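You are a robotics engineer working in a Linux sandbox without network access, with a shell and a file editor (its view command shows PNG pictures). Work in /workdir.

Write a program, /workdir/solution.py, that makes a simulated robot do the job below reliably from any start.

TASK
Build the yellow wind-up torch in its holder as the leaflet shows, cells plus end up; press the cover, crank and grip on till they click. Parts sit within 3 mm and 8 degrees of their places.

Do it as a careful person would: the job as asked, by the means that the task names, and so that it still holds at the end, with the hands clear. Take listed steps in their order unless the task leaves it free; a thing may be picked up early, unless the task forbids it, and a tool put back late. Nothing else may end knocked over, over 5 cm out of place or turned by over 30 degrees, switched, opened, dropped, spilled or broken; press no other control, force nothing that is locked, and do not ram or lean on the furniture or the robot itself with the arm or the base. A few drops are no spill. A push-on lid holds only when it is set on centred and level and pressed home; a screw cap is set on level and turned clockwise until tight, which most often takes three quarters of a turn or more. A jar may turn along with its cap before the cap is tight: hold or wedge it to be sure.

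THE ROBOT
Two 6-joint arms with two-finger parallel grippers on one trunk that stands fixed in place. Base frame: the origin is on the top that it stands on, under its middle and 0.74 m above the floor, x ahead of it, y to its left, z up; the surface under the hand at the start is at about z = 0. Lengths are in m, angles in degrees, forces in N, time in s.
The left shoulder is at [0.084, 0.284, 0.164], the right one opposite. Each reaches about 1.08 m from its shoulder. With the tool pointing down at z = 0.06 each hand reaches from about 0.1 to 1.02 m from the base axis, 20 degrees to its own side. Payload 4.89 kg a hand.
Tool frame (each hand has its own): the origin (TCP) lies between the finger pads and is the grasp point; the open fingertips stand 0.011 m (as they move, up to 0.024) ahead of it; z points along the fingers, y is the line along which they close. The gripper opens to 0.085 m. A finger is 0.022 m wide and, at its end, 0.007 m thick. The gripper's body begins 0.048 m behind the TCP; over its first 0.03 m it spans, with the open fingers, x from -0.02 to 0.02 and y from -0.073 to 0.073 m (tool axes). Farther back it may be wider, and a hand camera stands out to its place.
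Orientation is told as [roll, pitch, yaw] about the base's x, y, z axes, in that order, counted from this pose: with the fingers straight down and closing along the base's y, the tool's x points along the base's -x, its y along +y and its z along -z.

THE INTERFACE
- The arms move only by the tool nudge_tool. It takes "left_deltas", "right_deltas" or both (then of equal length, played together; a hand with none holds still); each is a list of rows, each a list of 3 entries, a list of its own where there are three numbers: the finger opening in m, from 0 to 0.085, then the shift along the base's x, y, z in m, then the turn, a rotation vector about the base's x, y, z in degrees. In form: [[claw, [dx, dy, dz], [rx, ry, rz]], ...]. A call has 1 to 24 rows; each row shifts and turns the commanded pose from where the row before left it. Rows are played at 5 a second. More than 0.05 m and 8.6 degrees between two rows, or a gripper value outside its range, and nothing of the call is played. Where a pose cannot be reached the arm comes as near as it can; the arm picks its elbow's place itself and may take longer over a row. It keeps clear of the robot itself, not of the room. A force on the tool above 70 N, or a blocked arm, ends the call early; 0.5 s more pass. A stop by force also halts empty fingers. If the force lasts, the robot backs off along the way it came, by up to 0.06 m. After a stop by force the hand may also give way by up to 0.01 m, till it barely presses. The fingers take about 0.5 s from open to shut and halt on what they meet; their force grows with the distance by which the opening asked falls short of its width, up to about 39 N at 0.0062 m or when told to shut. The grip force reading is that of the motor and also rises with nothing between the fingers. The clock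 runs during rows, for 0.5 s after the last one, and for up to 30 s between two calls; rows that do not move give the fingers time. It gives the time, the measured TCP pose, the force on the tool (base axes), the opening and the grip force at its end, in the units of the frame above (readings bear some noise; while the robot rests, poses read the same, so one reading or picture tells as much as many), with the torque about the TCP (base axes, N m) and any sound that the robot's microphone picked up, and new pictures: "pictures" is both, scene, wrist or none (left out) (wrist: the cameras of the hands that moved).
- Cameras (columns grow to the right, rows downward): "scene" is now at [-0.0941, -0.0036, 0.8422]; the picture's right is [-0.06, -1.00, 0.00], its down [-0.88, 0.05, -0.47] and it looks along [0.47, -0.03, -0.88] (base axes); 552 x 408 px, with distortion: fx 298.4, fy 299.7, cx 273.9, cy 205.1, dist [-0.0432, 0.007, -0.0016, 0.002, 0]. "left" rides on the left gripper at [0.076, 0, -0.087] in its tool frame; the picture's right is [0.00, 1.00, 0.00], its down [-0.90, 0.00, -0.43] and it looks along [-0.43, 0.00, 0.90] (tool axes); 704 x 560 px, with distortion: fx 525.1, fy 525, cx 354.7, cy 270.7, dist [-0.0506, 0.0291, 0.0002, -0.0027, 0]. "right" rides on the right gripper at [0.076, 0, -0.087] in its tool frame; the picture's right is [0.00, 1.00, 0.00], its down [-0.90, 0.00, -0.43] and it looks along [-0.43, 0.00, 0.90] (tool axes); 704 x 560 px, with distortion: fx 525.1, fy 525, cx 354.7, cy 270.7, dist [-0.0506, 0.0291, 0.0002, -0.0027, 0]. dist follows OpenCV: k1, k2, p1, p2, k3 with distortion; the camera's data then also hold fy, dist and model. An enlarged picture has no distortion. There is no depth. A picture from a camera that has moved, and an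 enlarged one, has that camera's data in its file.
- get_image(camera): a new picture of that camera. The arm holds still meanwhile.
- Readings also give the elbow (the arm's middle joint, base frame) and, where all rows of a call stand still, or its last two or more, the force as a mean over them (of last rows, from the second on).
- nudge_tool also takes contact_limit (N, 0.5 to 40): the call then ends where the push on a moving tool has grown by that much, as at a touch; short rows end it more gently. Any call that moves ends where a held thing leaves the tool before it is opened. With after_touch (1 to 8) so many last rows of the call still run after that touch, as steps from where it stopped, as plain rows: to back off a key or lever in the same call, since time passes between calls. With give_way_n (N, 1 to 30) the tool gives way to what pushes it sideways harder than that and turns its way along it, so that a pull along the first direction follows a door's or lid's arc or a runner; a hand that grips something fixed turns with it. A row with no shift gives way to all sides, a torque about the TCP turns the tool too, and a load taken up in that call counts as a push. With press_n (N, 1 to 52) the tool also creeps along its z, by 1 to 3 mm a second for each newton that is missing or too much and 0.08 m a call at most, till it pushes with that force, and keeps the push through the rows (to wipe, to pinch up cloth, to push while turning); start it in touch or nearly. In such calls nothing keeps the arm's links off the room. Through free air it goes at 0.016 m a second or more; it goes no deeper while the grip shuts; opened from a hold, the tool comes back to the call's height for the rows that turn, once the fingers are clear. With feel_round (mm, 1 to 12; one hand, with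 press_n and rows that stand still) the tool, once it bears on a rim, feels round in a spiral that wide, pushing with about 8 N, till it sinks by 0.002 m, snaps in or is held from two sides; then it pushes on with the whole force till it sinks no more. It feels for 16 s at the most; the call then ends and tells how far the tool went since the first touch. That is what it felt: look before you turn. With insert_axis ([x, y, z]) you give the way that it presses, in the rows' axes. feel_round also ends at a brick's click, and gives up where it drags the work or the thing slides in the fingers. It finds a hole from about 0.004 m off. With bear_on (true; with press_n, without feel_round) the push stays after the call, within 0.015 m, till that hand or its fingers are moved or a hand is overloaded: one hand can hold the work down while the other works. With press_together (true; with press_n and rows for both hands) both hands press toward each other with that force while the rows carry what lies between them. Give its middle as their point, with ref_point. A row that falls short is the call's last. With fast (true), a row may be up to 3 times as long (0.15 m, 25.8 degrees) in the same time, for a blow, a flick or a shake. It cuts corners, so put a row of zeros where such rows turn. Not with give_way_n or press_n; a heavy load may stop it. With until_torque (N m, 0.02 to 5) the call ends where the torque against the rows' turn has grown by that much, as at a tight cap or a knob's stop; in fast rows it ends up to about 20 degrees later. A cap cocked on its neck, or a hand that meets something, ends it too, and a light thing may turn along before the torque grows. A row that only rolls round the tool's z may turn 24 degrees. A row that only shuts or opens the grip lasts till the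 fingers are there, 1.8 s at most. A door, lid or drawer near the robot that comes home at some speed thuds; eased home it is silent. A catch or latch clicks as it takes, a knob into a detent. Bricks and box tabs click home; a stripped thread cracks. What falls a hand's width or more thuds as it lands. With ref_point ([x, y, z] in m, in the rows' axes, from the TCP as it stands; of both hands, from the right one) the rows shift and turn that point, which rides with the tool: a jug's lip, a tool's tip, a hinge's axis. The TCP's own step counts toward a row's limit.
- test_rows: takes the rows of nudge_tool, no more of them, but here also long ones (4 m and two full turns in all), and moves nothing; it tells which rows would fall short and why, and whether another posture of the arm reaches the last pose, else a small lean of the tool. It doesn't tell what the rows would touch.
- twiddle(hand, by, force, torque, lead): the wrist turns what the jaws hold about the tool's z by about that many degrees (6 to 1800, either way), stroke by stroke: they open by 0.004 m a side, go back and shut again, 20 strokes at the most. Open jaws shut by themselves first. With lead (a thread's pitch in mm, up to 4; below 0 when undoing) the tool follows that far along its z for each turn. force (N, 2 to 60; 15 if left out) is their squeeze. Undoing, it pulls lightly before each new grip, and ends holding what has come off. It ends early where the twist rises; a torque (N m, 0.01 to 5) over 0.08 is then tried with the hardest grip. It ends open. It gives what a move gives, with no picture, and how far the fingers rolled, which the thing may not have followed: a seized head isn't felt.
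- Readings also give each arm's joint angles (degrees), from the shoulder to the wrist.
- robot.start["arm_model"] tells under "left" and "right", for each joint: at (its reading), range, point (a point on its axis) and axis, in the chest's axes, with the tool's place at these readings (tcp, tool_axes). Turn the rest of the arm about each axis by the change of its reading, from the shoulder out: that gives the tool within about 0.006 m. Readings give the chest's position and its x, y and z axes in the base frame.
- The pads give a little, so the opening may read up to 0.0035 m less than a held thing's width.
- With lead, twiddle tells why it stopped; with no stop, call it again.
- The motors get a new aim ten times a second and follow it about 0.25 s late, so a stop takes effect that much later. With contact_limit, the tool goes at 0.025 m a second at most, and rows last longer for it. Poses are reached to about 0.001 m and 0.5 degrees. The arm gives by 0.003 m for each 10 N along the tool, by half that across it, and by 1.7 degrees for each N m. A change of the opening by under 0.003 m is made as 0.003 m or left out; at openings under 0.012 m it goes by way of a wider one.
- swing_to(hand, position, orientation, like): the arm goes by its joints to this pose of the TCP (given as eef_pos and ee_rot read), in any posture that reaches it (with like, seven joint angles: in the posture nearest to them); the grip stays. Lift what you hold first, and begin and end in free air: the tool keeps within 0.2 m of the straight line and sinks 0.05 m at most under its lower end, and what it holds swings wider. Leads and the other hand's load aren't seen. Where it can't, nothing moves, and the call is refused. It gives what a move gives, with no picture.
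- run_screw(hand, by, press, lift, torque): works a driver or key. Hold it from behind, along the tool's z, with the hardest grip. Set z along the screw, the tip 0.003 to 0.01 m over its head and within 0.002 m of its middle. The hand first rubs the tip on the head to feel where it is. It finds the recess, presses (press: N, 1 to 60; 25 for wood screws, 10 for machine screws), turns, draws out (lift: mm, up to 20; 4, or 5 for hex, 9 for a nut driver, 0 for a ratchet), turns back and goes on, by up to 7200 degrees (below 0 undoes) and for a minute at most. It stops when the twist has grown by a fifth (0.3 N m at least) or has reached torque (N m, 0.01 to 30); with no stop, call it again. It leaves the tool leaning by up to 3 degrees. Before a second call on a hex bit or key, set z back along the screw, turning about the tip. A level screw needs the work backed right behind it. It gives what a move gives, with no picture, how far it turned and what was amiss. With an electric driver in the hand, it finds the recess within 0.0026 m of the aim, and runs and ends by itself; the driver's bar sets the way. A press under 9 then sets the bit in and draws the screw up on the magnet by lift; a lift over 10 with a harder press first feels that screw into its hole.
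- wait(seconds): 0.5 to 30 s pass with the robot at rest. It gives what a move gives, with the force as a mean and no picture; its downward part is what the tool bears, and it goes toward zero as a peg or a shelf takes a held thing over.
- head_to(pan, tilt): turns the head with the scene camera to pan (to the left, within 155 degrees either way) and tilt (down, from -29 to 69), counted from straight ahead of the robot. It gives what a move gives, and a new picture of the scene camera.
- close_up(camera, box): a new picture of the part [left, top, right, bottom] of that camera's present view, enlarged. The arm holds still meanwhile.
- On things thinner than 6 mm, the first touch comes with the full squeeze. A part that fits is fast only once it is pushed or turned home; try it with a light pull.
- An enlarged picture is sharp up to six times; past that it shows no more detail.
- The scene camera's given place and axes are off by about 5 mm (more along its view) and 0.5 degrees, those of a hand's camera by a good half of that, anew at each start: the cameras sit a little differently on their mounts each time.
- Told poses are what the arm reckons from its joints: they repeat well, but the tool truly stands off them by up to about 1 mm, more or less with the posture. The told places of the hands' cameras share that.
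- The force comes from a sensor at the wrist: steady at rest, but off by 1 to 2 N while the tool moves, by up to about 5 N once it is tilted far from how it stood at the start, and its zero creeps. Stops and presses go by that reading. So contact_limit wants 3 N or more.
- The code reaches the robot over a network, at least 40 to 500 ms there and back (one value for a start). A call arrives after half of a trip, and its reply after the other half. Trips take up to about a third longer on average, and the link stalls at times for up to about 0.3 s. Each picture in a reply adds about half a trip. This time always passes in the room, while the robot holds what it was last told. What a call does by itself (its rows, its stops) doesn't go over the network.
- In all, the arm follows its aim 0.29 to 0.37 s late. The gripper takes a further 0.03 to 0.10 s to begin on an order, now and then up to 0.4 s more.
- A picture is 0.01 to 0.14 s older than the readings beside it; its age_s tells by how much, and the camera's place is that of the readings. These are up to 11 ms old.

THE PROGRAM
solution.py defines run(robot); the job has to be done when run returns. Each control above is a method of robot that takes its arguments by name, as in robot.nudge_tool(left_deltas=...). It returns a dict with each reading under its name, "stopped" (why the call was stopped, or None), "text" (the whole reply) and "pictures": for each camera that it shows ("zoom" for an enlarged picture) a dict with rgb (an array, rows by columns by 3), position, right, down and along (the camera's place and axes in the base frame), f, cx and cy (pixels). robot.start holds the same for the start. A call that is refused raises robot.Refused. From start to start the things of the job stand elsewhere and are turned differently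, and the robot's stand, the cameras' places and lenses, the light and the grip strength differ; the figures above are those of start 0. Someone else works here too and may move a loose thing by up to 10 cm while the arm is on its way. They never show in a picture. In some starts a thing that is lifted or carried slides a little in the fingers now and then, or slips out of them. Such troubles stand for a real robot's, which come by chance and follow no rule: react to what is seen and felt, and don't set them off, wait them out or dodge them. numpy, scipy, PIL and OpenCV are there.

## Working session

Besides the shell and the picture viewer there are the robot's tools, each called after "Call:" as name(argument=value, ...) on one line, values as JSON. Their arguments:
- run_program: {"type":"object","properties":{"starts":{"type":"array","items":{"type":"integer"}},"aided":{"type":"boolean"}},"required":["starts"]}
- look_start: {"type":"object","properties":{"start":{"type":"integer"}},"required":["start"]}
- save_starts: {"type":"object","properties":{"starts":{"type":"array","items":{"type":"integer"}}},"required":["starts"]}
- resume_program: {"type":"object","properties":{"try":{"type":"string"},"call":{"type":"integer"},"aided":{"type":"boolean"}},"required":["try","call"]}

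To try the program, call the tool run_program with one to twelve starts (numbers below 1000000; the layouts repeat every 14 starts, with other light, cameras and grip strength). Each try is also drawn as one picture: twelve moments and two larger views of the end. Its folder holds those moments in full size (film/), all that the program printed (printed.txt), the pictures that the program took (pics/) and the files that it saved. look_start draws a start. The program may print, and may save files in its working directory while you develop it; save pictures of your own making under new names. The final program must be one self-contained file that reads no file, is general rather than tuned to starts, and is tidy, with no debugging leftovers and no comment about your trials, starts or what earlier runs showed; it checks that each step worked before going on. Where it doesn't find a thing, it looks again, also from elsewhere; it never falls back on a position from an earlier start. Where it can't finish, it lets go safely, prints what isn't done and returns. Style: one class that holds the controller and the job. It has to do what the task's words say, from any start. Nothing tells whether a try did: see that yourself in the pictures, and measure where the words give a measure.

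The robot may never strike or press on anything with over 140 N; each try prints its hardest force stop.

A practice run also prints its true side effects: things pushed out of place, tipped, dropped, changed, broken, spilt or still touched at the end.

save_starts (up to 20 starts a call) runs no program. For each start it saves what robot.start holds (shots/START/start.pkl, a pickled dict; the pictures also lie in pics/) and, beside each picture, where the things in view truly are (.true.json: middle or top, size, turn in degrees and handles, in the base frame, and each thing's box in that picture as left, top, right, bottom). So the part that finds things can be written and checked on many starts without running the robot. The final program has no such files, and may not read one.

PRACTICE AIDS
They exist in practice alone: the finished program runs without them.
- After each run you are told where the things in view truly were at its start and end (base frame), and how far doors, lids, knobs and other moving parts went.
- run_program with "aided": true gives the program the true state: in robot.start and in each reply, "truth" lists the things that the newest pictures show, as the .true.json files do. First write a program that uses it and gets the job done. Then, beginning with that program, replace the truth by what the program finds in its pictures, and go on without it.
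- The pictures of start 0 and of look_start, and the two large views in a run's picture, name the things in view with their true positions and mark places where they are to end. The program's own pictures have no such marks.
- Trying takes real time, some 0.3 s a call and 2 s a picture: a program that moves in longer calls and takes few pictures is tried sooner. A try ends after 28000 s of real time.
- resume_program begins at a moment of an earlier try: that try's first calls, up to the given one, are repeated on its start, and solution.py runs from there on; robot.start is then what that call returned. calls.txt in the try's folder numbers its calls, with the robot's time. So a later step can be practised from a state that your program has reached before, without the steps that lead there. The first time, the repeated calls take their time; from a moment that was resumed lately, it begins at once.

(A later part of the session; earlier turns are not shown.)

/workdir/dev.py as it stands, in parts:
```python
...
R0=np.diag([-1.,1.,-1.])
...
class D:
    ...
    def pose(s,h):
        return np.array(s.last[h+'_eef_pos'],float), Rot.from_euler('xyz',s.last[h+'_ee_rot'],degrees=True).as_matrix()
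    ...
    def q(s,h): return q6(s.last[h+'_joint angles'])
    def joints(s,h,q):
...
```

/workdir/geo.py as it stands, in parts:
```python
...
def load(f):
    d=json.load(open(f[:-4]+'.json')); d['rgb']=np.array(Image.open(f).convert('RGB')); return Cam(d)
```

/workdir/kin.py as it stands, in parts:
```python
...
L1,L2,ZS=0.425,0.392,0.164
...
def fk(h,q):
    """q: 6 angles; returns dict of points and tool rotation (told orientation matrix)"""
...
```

View /workdir/tmp/a.png

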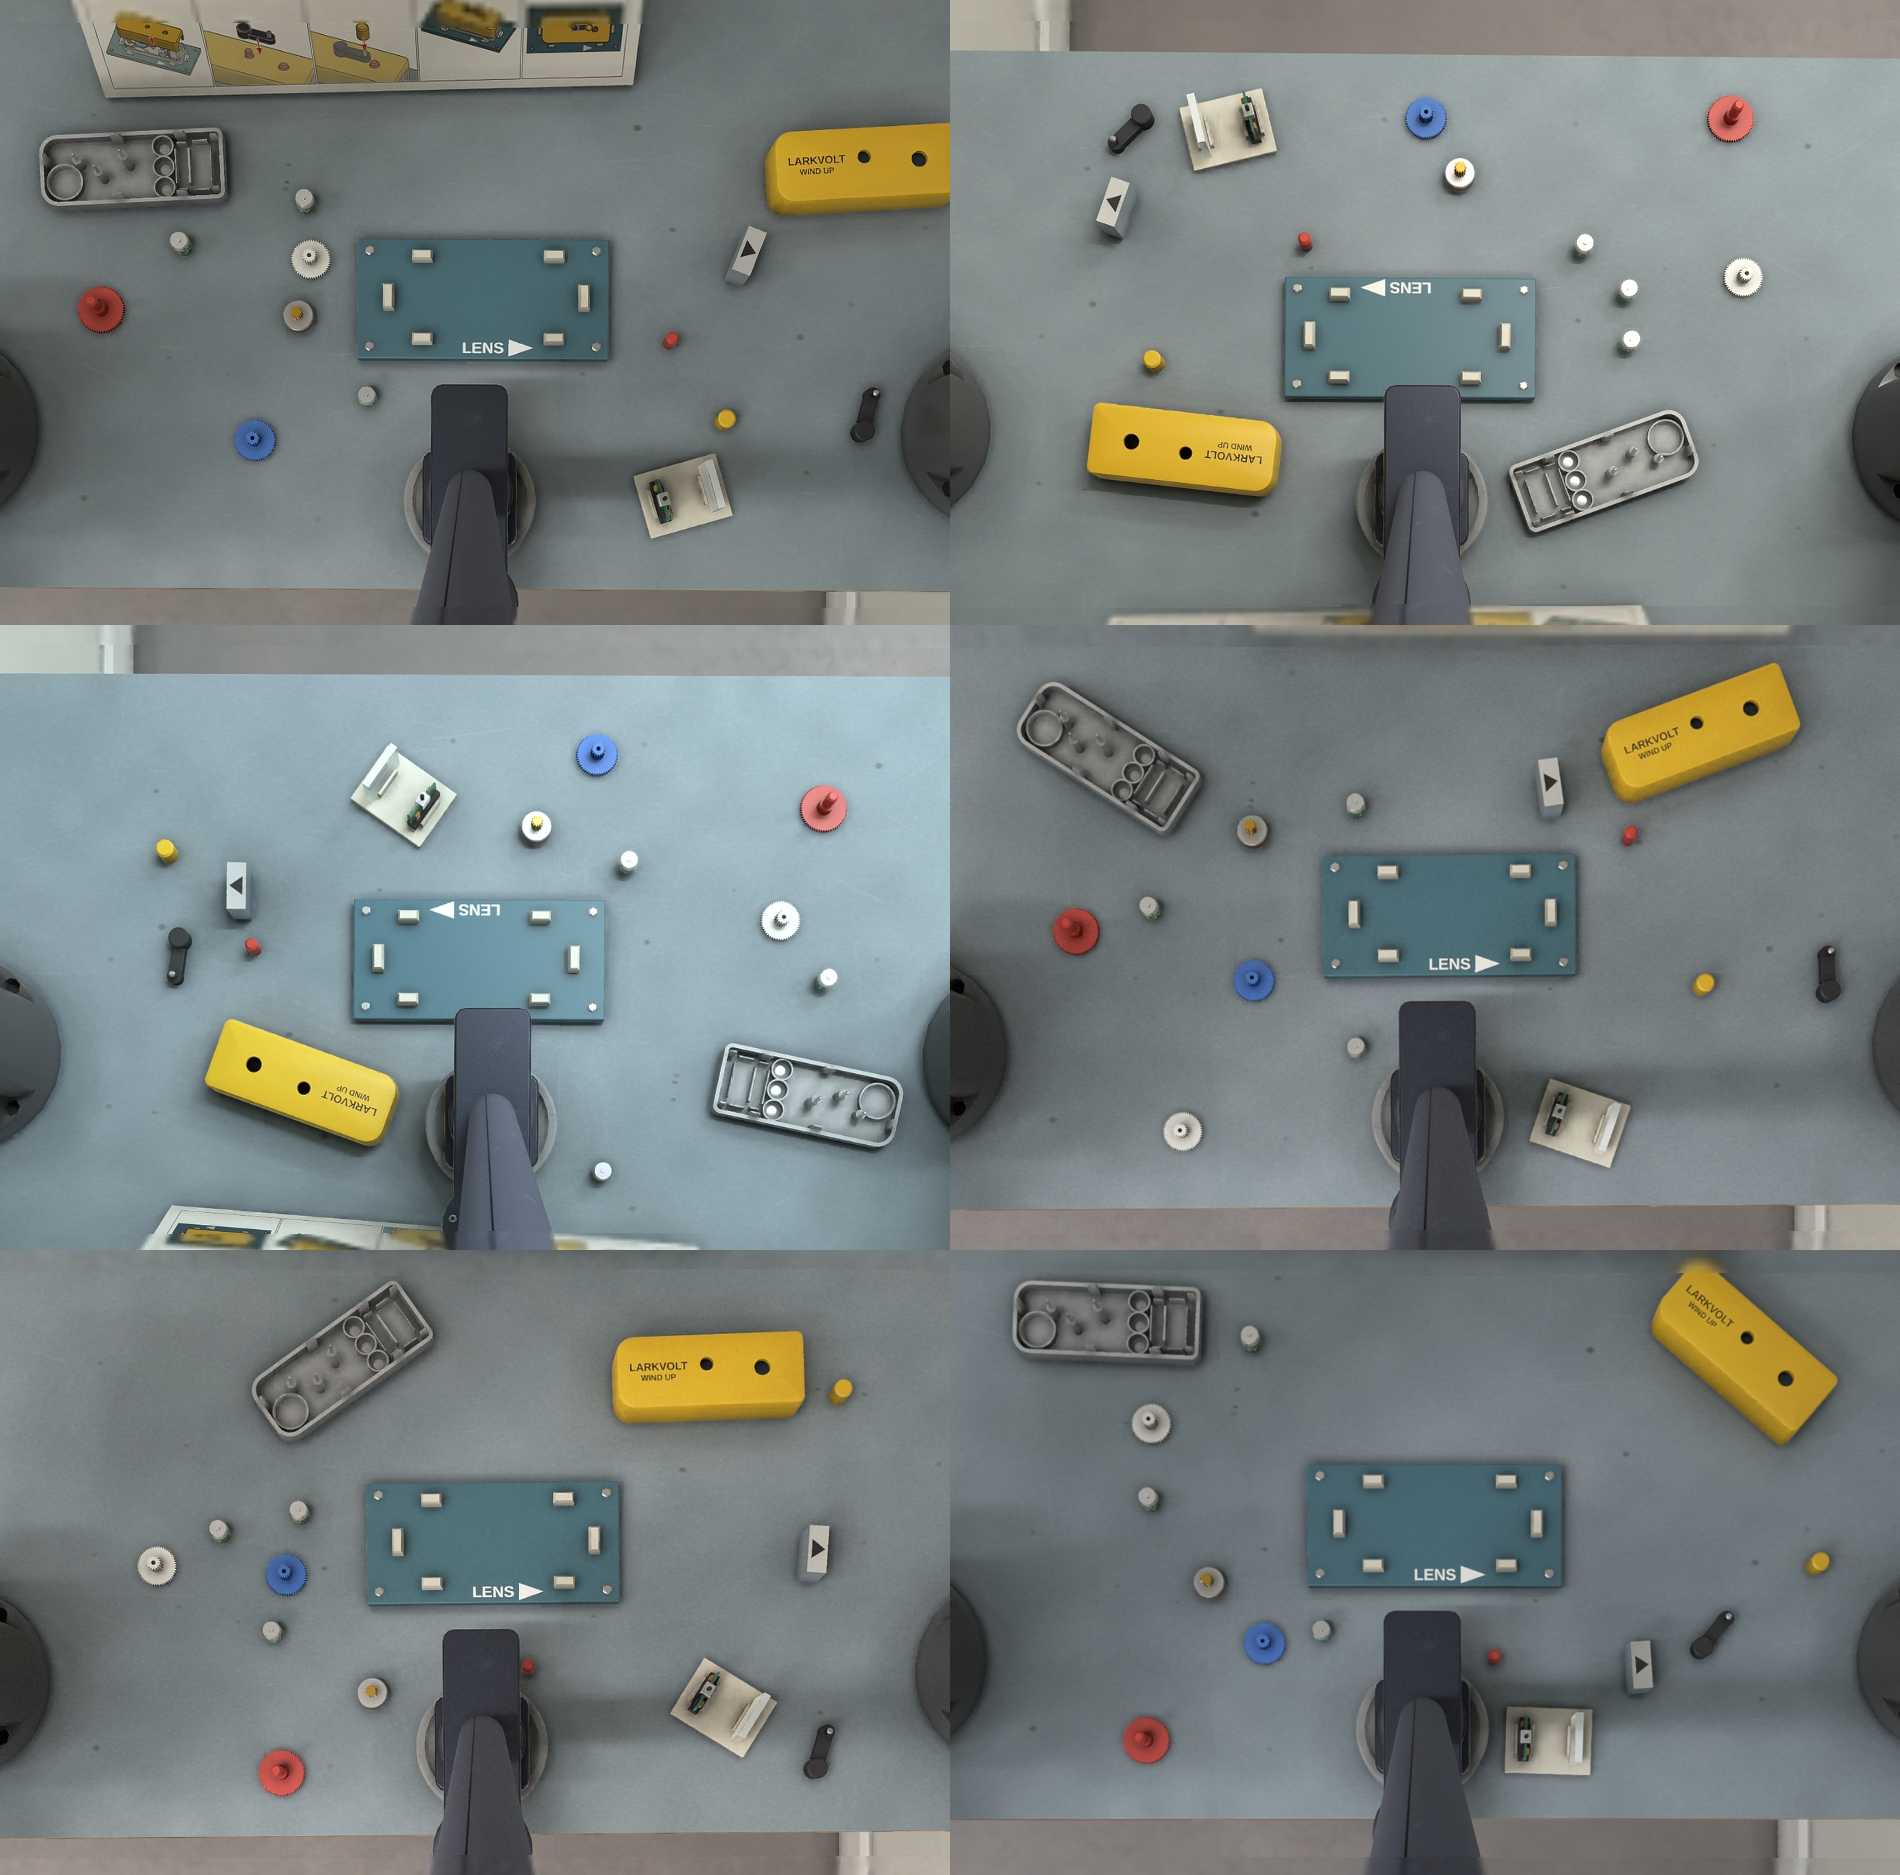

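```bash
cd /workdir; cat >> kin.py <<'EOF'
def ik(h,p,R,flip):
    p=np.array(p,float)
    if h=='left':
        M=np.diag([1.,-1,1]); p=M@p; R=M@R@M
    z6=R[:,2]; w=p+z6*.242-np.array([.06,-.42,ZS]); d=np.hypot(w[0],w[1])
    if d<0.135: return None
    j1=np.arctan2(w[1],w[0])-np.arcsin(.134/d); u=np.array([np.cos(j1),np.sin(j1),0]); n=np.array([-u[1],u[0],0])
    j6=np.arccos(-z6@n)*(-1 if flip else 1)
    z4=(z6+np.cos(j6)*n)/np.sin(j6); phi=np.arctan2(z4@u,z4[2])
    r=w@u-.1*np.cos(phi); zz=w[2]+.1*np.sin(phi); D=np.hypot(r,zz)
    if D>L1+L2 or D<0.05: return None
    j4=np.arccos((D*D-L1*L1-L2*L2)/(2*L1*L2)); j2=np.arctan2(r,zz)-np.arccos((L1*L1+D*D-L2*L2)/(2*L1*D))
    j5=(np.degrees(j2+j4-phi)+76)%360-76
    x4=np.cross(n,z4); y5=np.cross(z6,x4); j7=-np.arctan2(R[:,0]@y5,R[:,0]@x4)
    return np.array([*np.degrees([j1,j2,j4]),j5,np.degrees(j6),np.degrees(j7)])
CAMP=np.array([.076,0,-.087]); CAMA=np.array([[0,1,0],[-.9034,0,-.4289],[-.4289,0,.9034]])
def viewpose(t,az,el,dist,upright=False):
    a,e=np.radians([az,el]); al=-np.array([np.cos(e)*np.cos(a),np.cos(e)*np.sin(a),np.sin(e)])
    dn=np.array([-np.sin(e)*np.cos(a),-np.sin(e)*np.sin(a),np.cos(e)])*(-1 if upright else 1); rt=np.cross(dn,al)
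    T=np.array([rt,dn,al]).T@CAMA; U,_,V=np.linalg.svd(T); T=U@V
    return np.array(t)-al*dist-T@CAMP, T@R0
EOF
cat >> dev.py <<'EOF'
from kin import ik,viewpose
def view(d,h,t,az,el,dist,k,upright=False,flip=0,tag=''):
    p,R=viewpose(t,az,el,dist,upright); q=ik(h,p,R,flip)
    if q is None or abs(q[5])>174 or q[2]>162: print('no ik',tag,az,el); return
    q0=d.q(h)
    if min(fk(h,q0+(q-q0)*s)[0]['T'][2] for s in np.linspace(0,1,12))<0.045: print('low',tag,az,el); return
    try: d.joints(h,q)
    except d.r.Refused as e: print('refused',tag,az,el,str(e)[:100]); return
    d.r.wait(seconds=0.5)
    r=d.r.close_up(camera=h,box=[int(354-352/k),int(271-270/k),int(354+352/k),int(271+270/k)]) if k>1 else d.r.get_image(camera=h)
    d.last=d.r.wait(seconds=0.5)
    save(d,h,r,f'{tag}_{az}_{el}')
def save(d,h,r,name):
    pic=dict(list(r['pictures'].values())[0]); pic['tool']=d.pose(h); pic['q']=d.q(h); pic['hand']=h
    os.makedirs('v',exist_ok=True); pickle.dump(pic,open(f'v/{name}.pkl','wb'))
EOF
cat > solution.py <<'EOF'
import sys; sys.path.insert(0,'/workdir')
from dev import *
def run(robot):
    d=D(robot)
    d.joints('left',[20,0,40,40,90,20]); d.joints('left',[85,0,12,12,90,0])
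    h='right'
    view(d,h,[0,0,0.15],-35,25,0.45,1,tag='mast')
    view(d,h,[0,0,0.15],0,25,0.45,1,tag='mast')
    view(d,h,[0,0,0.45],-20,10,0.5,1,tag='mast')
    view(d,h,[0,0,0.1],-60,35,0.35,1,tag='mast')
    for az,el,ds in((0,65,.25),(-60,65,.25),(60,65,.25),(100,65,.22),(-100,65,.22),(0,45,.25),(0,85,.28),(30,75,.2)):
        view(d,h,[0.16,0,0.0],az,el,ds,1,tag='cal')
    view(d,h,[0.13,0.06,0.0],0,88,.22,2,tag='holderA')
    view(d,h,[0.13,-0.04,0.0],0,88,.22,2,tag='holderB')
    view(d,h,[0.13,0.06,0.005],0,25,.2,3,tag='holderA')
    parts=dict(cell=[.209,-.127,.009],dynamo=[.265,-.029,.01],blue=[.312,-.001,.006],red=[.314,-.246,.013],white=[.187,-.256,.006],button=[.21,.094,.009],board=[.306,.137,.018],lens=[.296,.176,.018],crank=[.3,.234,.008],refl=[.233,.241,.013],grip=[.114,.213,.008])
    for n,p in parts.items():
        views=[(0,89),(0,20)]
        if n in('board','lens','refl','crank'): views=[(0,89),(14,20),(-45,30),(-76,25),(60,30),(104,35)]
        if n=='grip': views=[(0,89),(0,35)]
        for az,el in views:
            view(d,h,p,az,el,0.2,4 if n in('board','lens','refl','crank','red') else 5,tag=n)
EOF
```

```text
(no output)
```

Call:
run_program(starts=[4])

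```text
start 4: the program ran to its end; ended at 192 s after 162 calls; force stops 0; side effects: pressed on wally+ with the arm or base; picture: runs/007_start4/film.png
truly, at the start (base frame, m): bottom case middle [0.031, -0.145, 0.016], turned 110.0 degrees; short cell middle [0.173, -0.162, 0.009], turned 53.0 degrees; short cell middle [0.133, -0.164, 0.009], turned 138.0 degrees; short cell middle [0.209, -0.127, 0.009], turned -157.0 degrees; dynamo middle [0.265, -0.029, 0.01], turned 98.0 degrees; white gear middle [0.187, -0.256, 0.006], turned 68.0 degrees; blue gear middle [0.312, -0.001, 0.006], turned 83.0 degrees; red gear middle [0.314, -0.246, 0.013], turned 76.0 degrees; switch board middle [0.306, 0.137, 0.018], turned 104.0 degrees; triple reflector middle [0.233, 0.241, 0.013], turned 71.0 degrees; flat lens middle [0.296, 0.176, 0.018], turned 104.0 degrees; top cover middle [0.043, 0.186, 0.014], turned 84.0 degrees; crank arm middle [0.3, 0.234, 0.008], turned 135.0 degrees; crank grip middle [0.114, 0.213, 0.008], turned 108.0 degrees; slotted rest middle [0.301, 0.157, 0.005], turned 104.0 degrees
truly, at the end (base frame, m): bottom case middle [0.031, -0.145, 0.016], turned 110.0 degrees; short cell middle [0.173, -0.162, 0.009], turned 53.0 degrees; short cell middle [0.133, -0.164, 0.009], turned 138.0 degrees; short cell middle [0.209, -0.127, 0.009], turned -157.0 degrees; dynamo middle [0.265, -0.029, 0.01], turned 98.0 degrees; blue gear middle [0.312, -0.001, 0.006], turned 83.0 degrees; switch board middle [0.306, 0.137, 0.018], turned 104.0 degrees; triple reflector middle [0.233, 0.241, 0.013], turned 71.0 degrees; flat lens middle [0.296, 0.176, 0.018], turned 104.0 degrees; top cover middle [0.043, 0.186, 0.014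], turned 84.0 degrees; crank grip middle [0.114, 0.213, 0.008], turned 108.0 degrees; slotted rest middle [0.301, 0.157, 0.005], turned 104.0 degrees; leaflet middle [-0.179, 0.032, 0.133], turned 92.0 degrees
swing right [  15.1  -56.2  133.4   68.8   61.5 -107.1] [  14.7  -48.4  125.3   63.    61.9 -112.3] 20.6 stopped (right hand): the arm was blocked (upper arm on something outside); the commanded pose is now the measured one
no ik cal 60 65
refused holderA 0 88 it found no way there; nothing moved
low dynamo 0 89
low blue 0 89
refused red 0 89 it found no way there; nothing moved
no ik red 0 20
no ik white 0 89
no ik white 0 20
no ik board 60 30
no ik lens 60 30
no ik crank 60 30
low crank 104 35
no ik refl 60 30
low refl 104 35
```

```bash
cd /workdir; cat > vm.py <<'EOF'
import sys,pickle,glob,os,numpy as np,cv2
from PIL import Image
def vm(files,out,cols,scale=1,flip=True):
    ims=[]
    for f in files:
        im=pickle.load(open(f,'rb'))['rgb']
        if flip: im=im[::-1,::-1]
        im=cv2.resize(np.ascontiguousarray(im),(int(704*scale),int(560*scale)),interpolation=cv2.INTER_AREA)
        cv2.putText(im,os.path.basename(f)[:-4],(5,18),0,0.6,(255,255,0),1); ims.append(im)
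    while len(ims)%cols: ims.append(ims[0]*0)
    Image.fromarray(np.vstack([np.hstack(ims[i:i+cols]) for i in range(0,len(ims),cols)])).save(out)
if __name__=='__main__': vm(sys.argv[4:],sys.argv[1],int(sys.argv[2]),float(sys.argv[3]))
EOF
V=runs/007_start4/v; ls $V; python3 vm.py tmp/a.png 3 0.85 $V/mast* $V/holder*; python3 vm.py tmp/b.png 3 0.85 $V/{cell,dynamo,blue,button,grip}*
```

```text
blue_0_20.pkl
board_-45_30.pkl
board_-76_25.pkl
board_0_89.pkl
board_104_35.pkl
board_14_20.pkl
button_0_20.pkl
button_0_89.pkl
cal_-100_65.pkl
cal_-60_65.pkl
cal_0_45.pkl
cal_0_65.pkl
cal_0_85.pkl
cal_100_65.pkl
cal_30_75.pkl
cell_0_20.pkl
cell_0_89.pkl
crank_-45_30.pkl
crank_-76_25.pkl
crank_0_89.pkl
crank_14_20.pkl
dynamo_0_20.pkl
grip_0_35.pkl
grip_0_89.pkl
holderA_0_25.pkl
holderB_0_88.pkl
lens_-45_30.pkl
lens_-76_25.pkl
lens_0_89.pkl
lens_104_35.pkl
lens_14_20.pkl
mast_-20_10.pkl
mast_-35_25.pkl
mast_-60_35.pkl
mast_0_25.pkl
refl_-45_30.pkl
refl_-76_25.pkl
refl_0_89.pkl
refl_14_20.pkl
```

View /workdir/tmp/a.png

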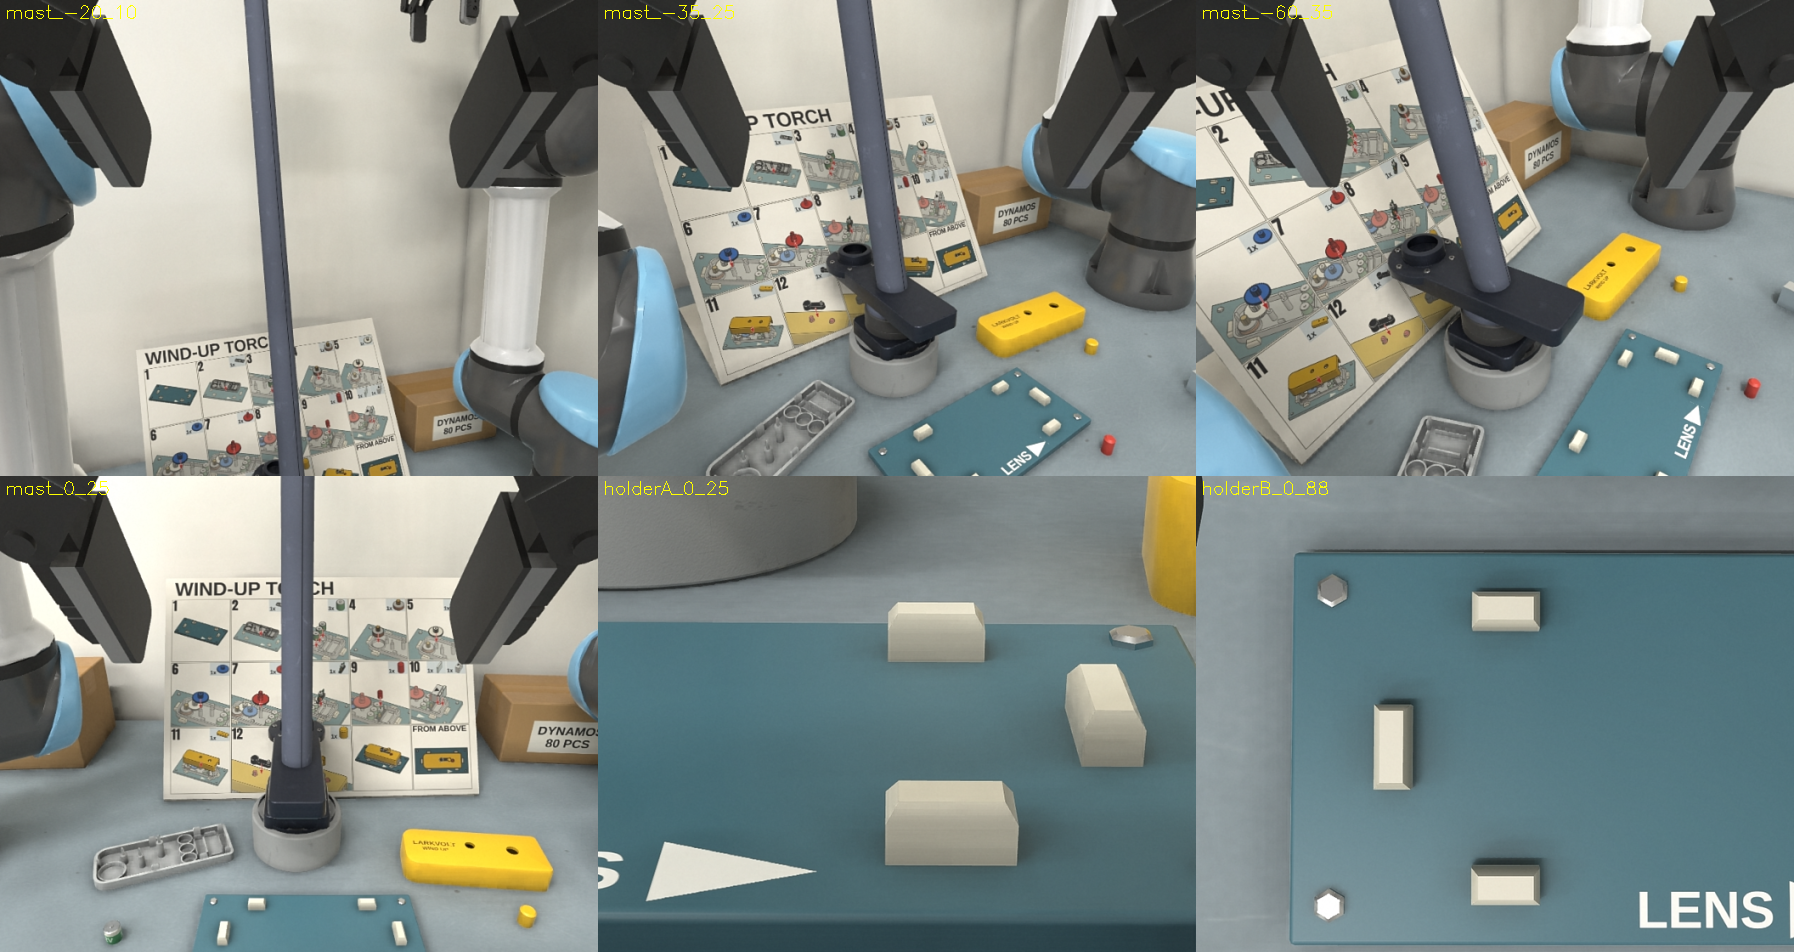

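View /workdir/tmp/b.png

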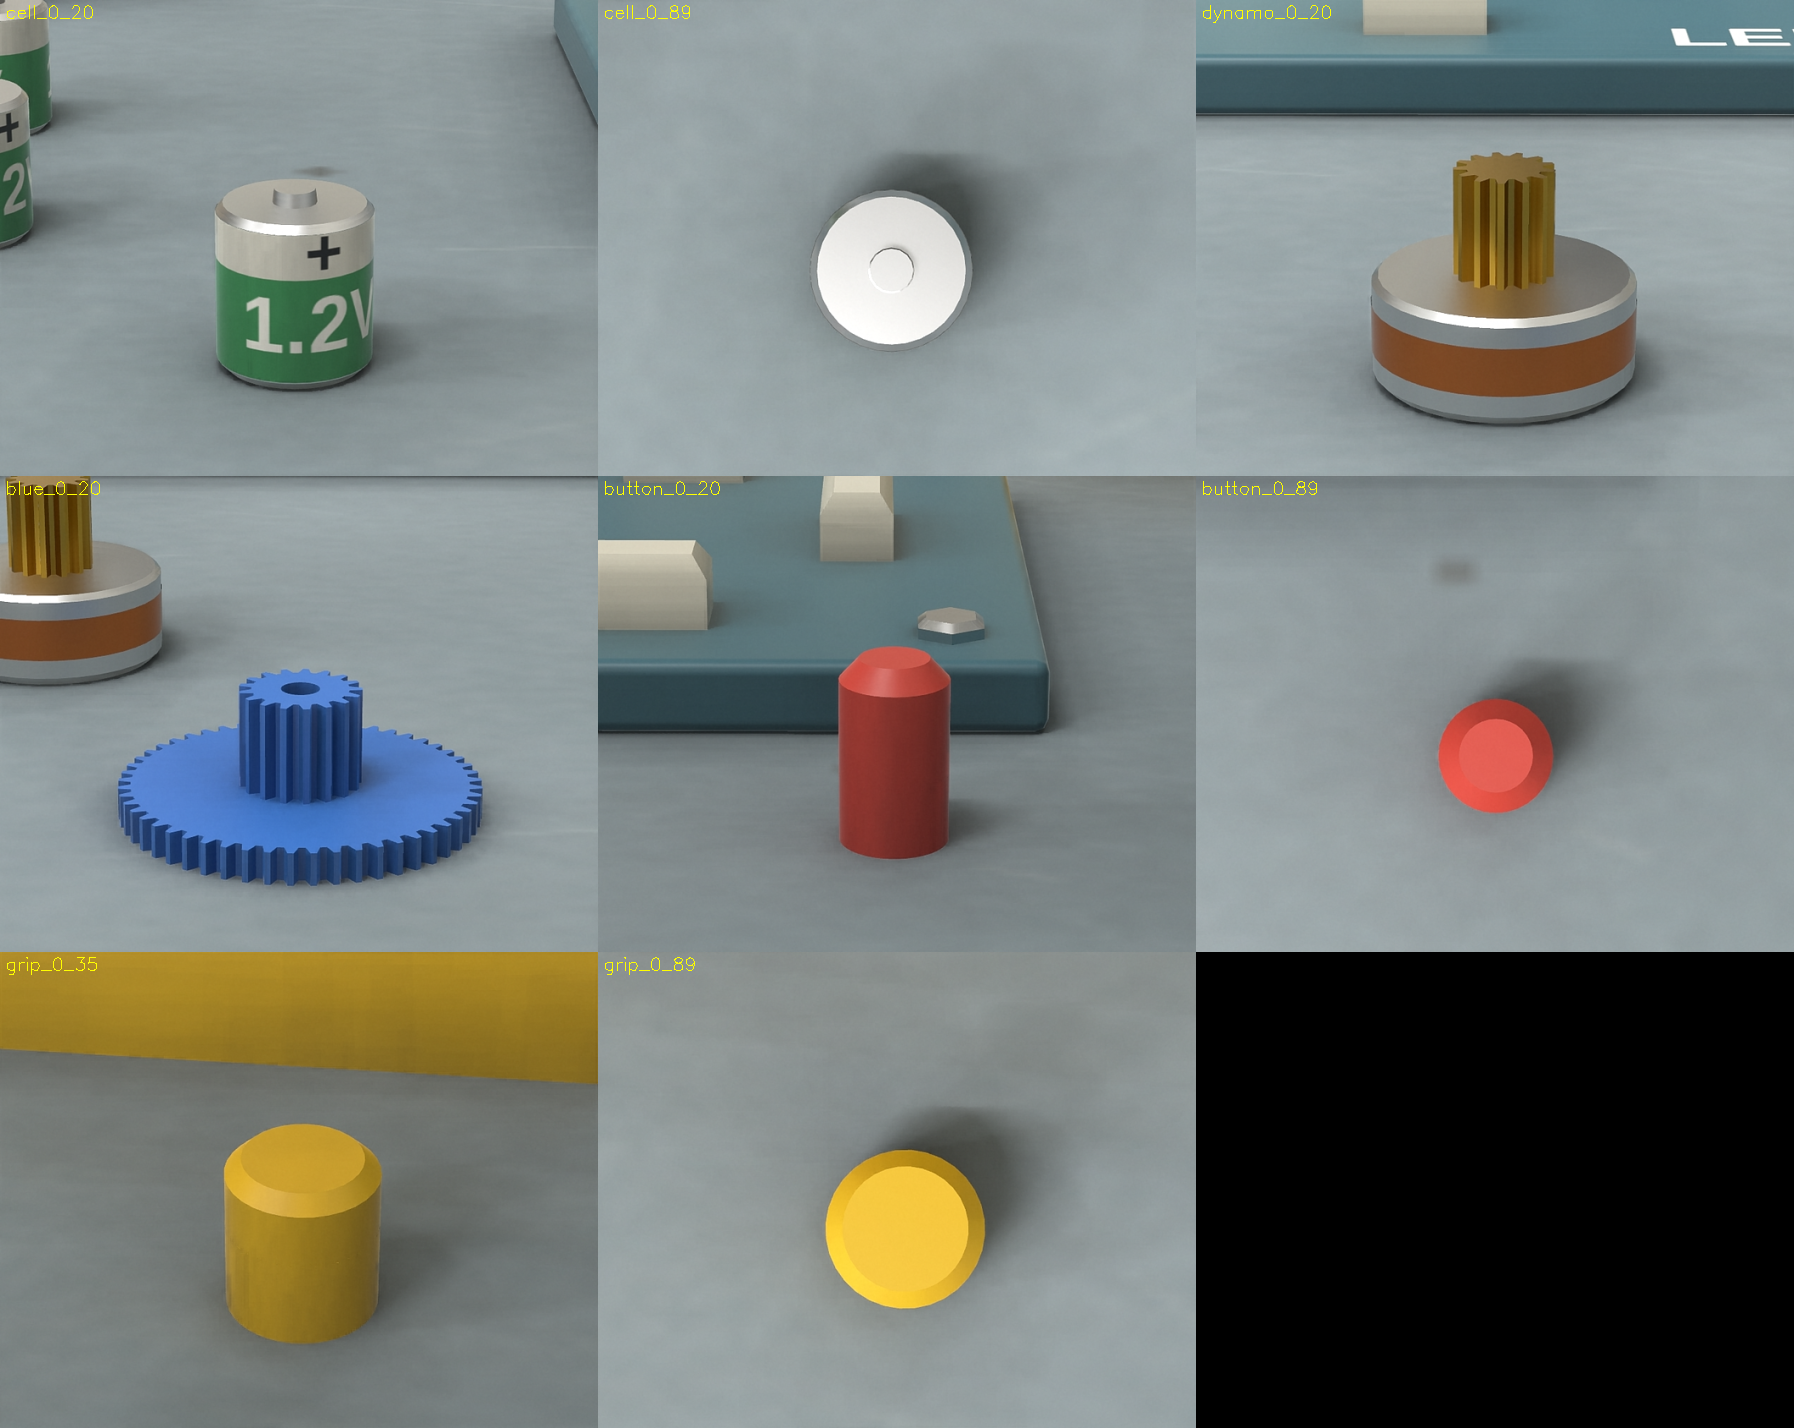

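```bash
cd /workdir; V=runs/007_start4/v; python3 vm.py tmp/a.png 3 0.9 $V/board* $V/crank* ; python3 vm.py tmp/b.png 3 0.75 $V/{lens,refl}*
```

```text
(no output)
```

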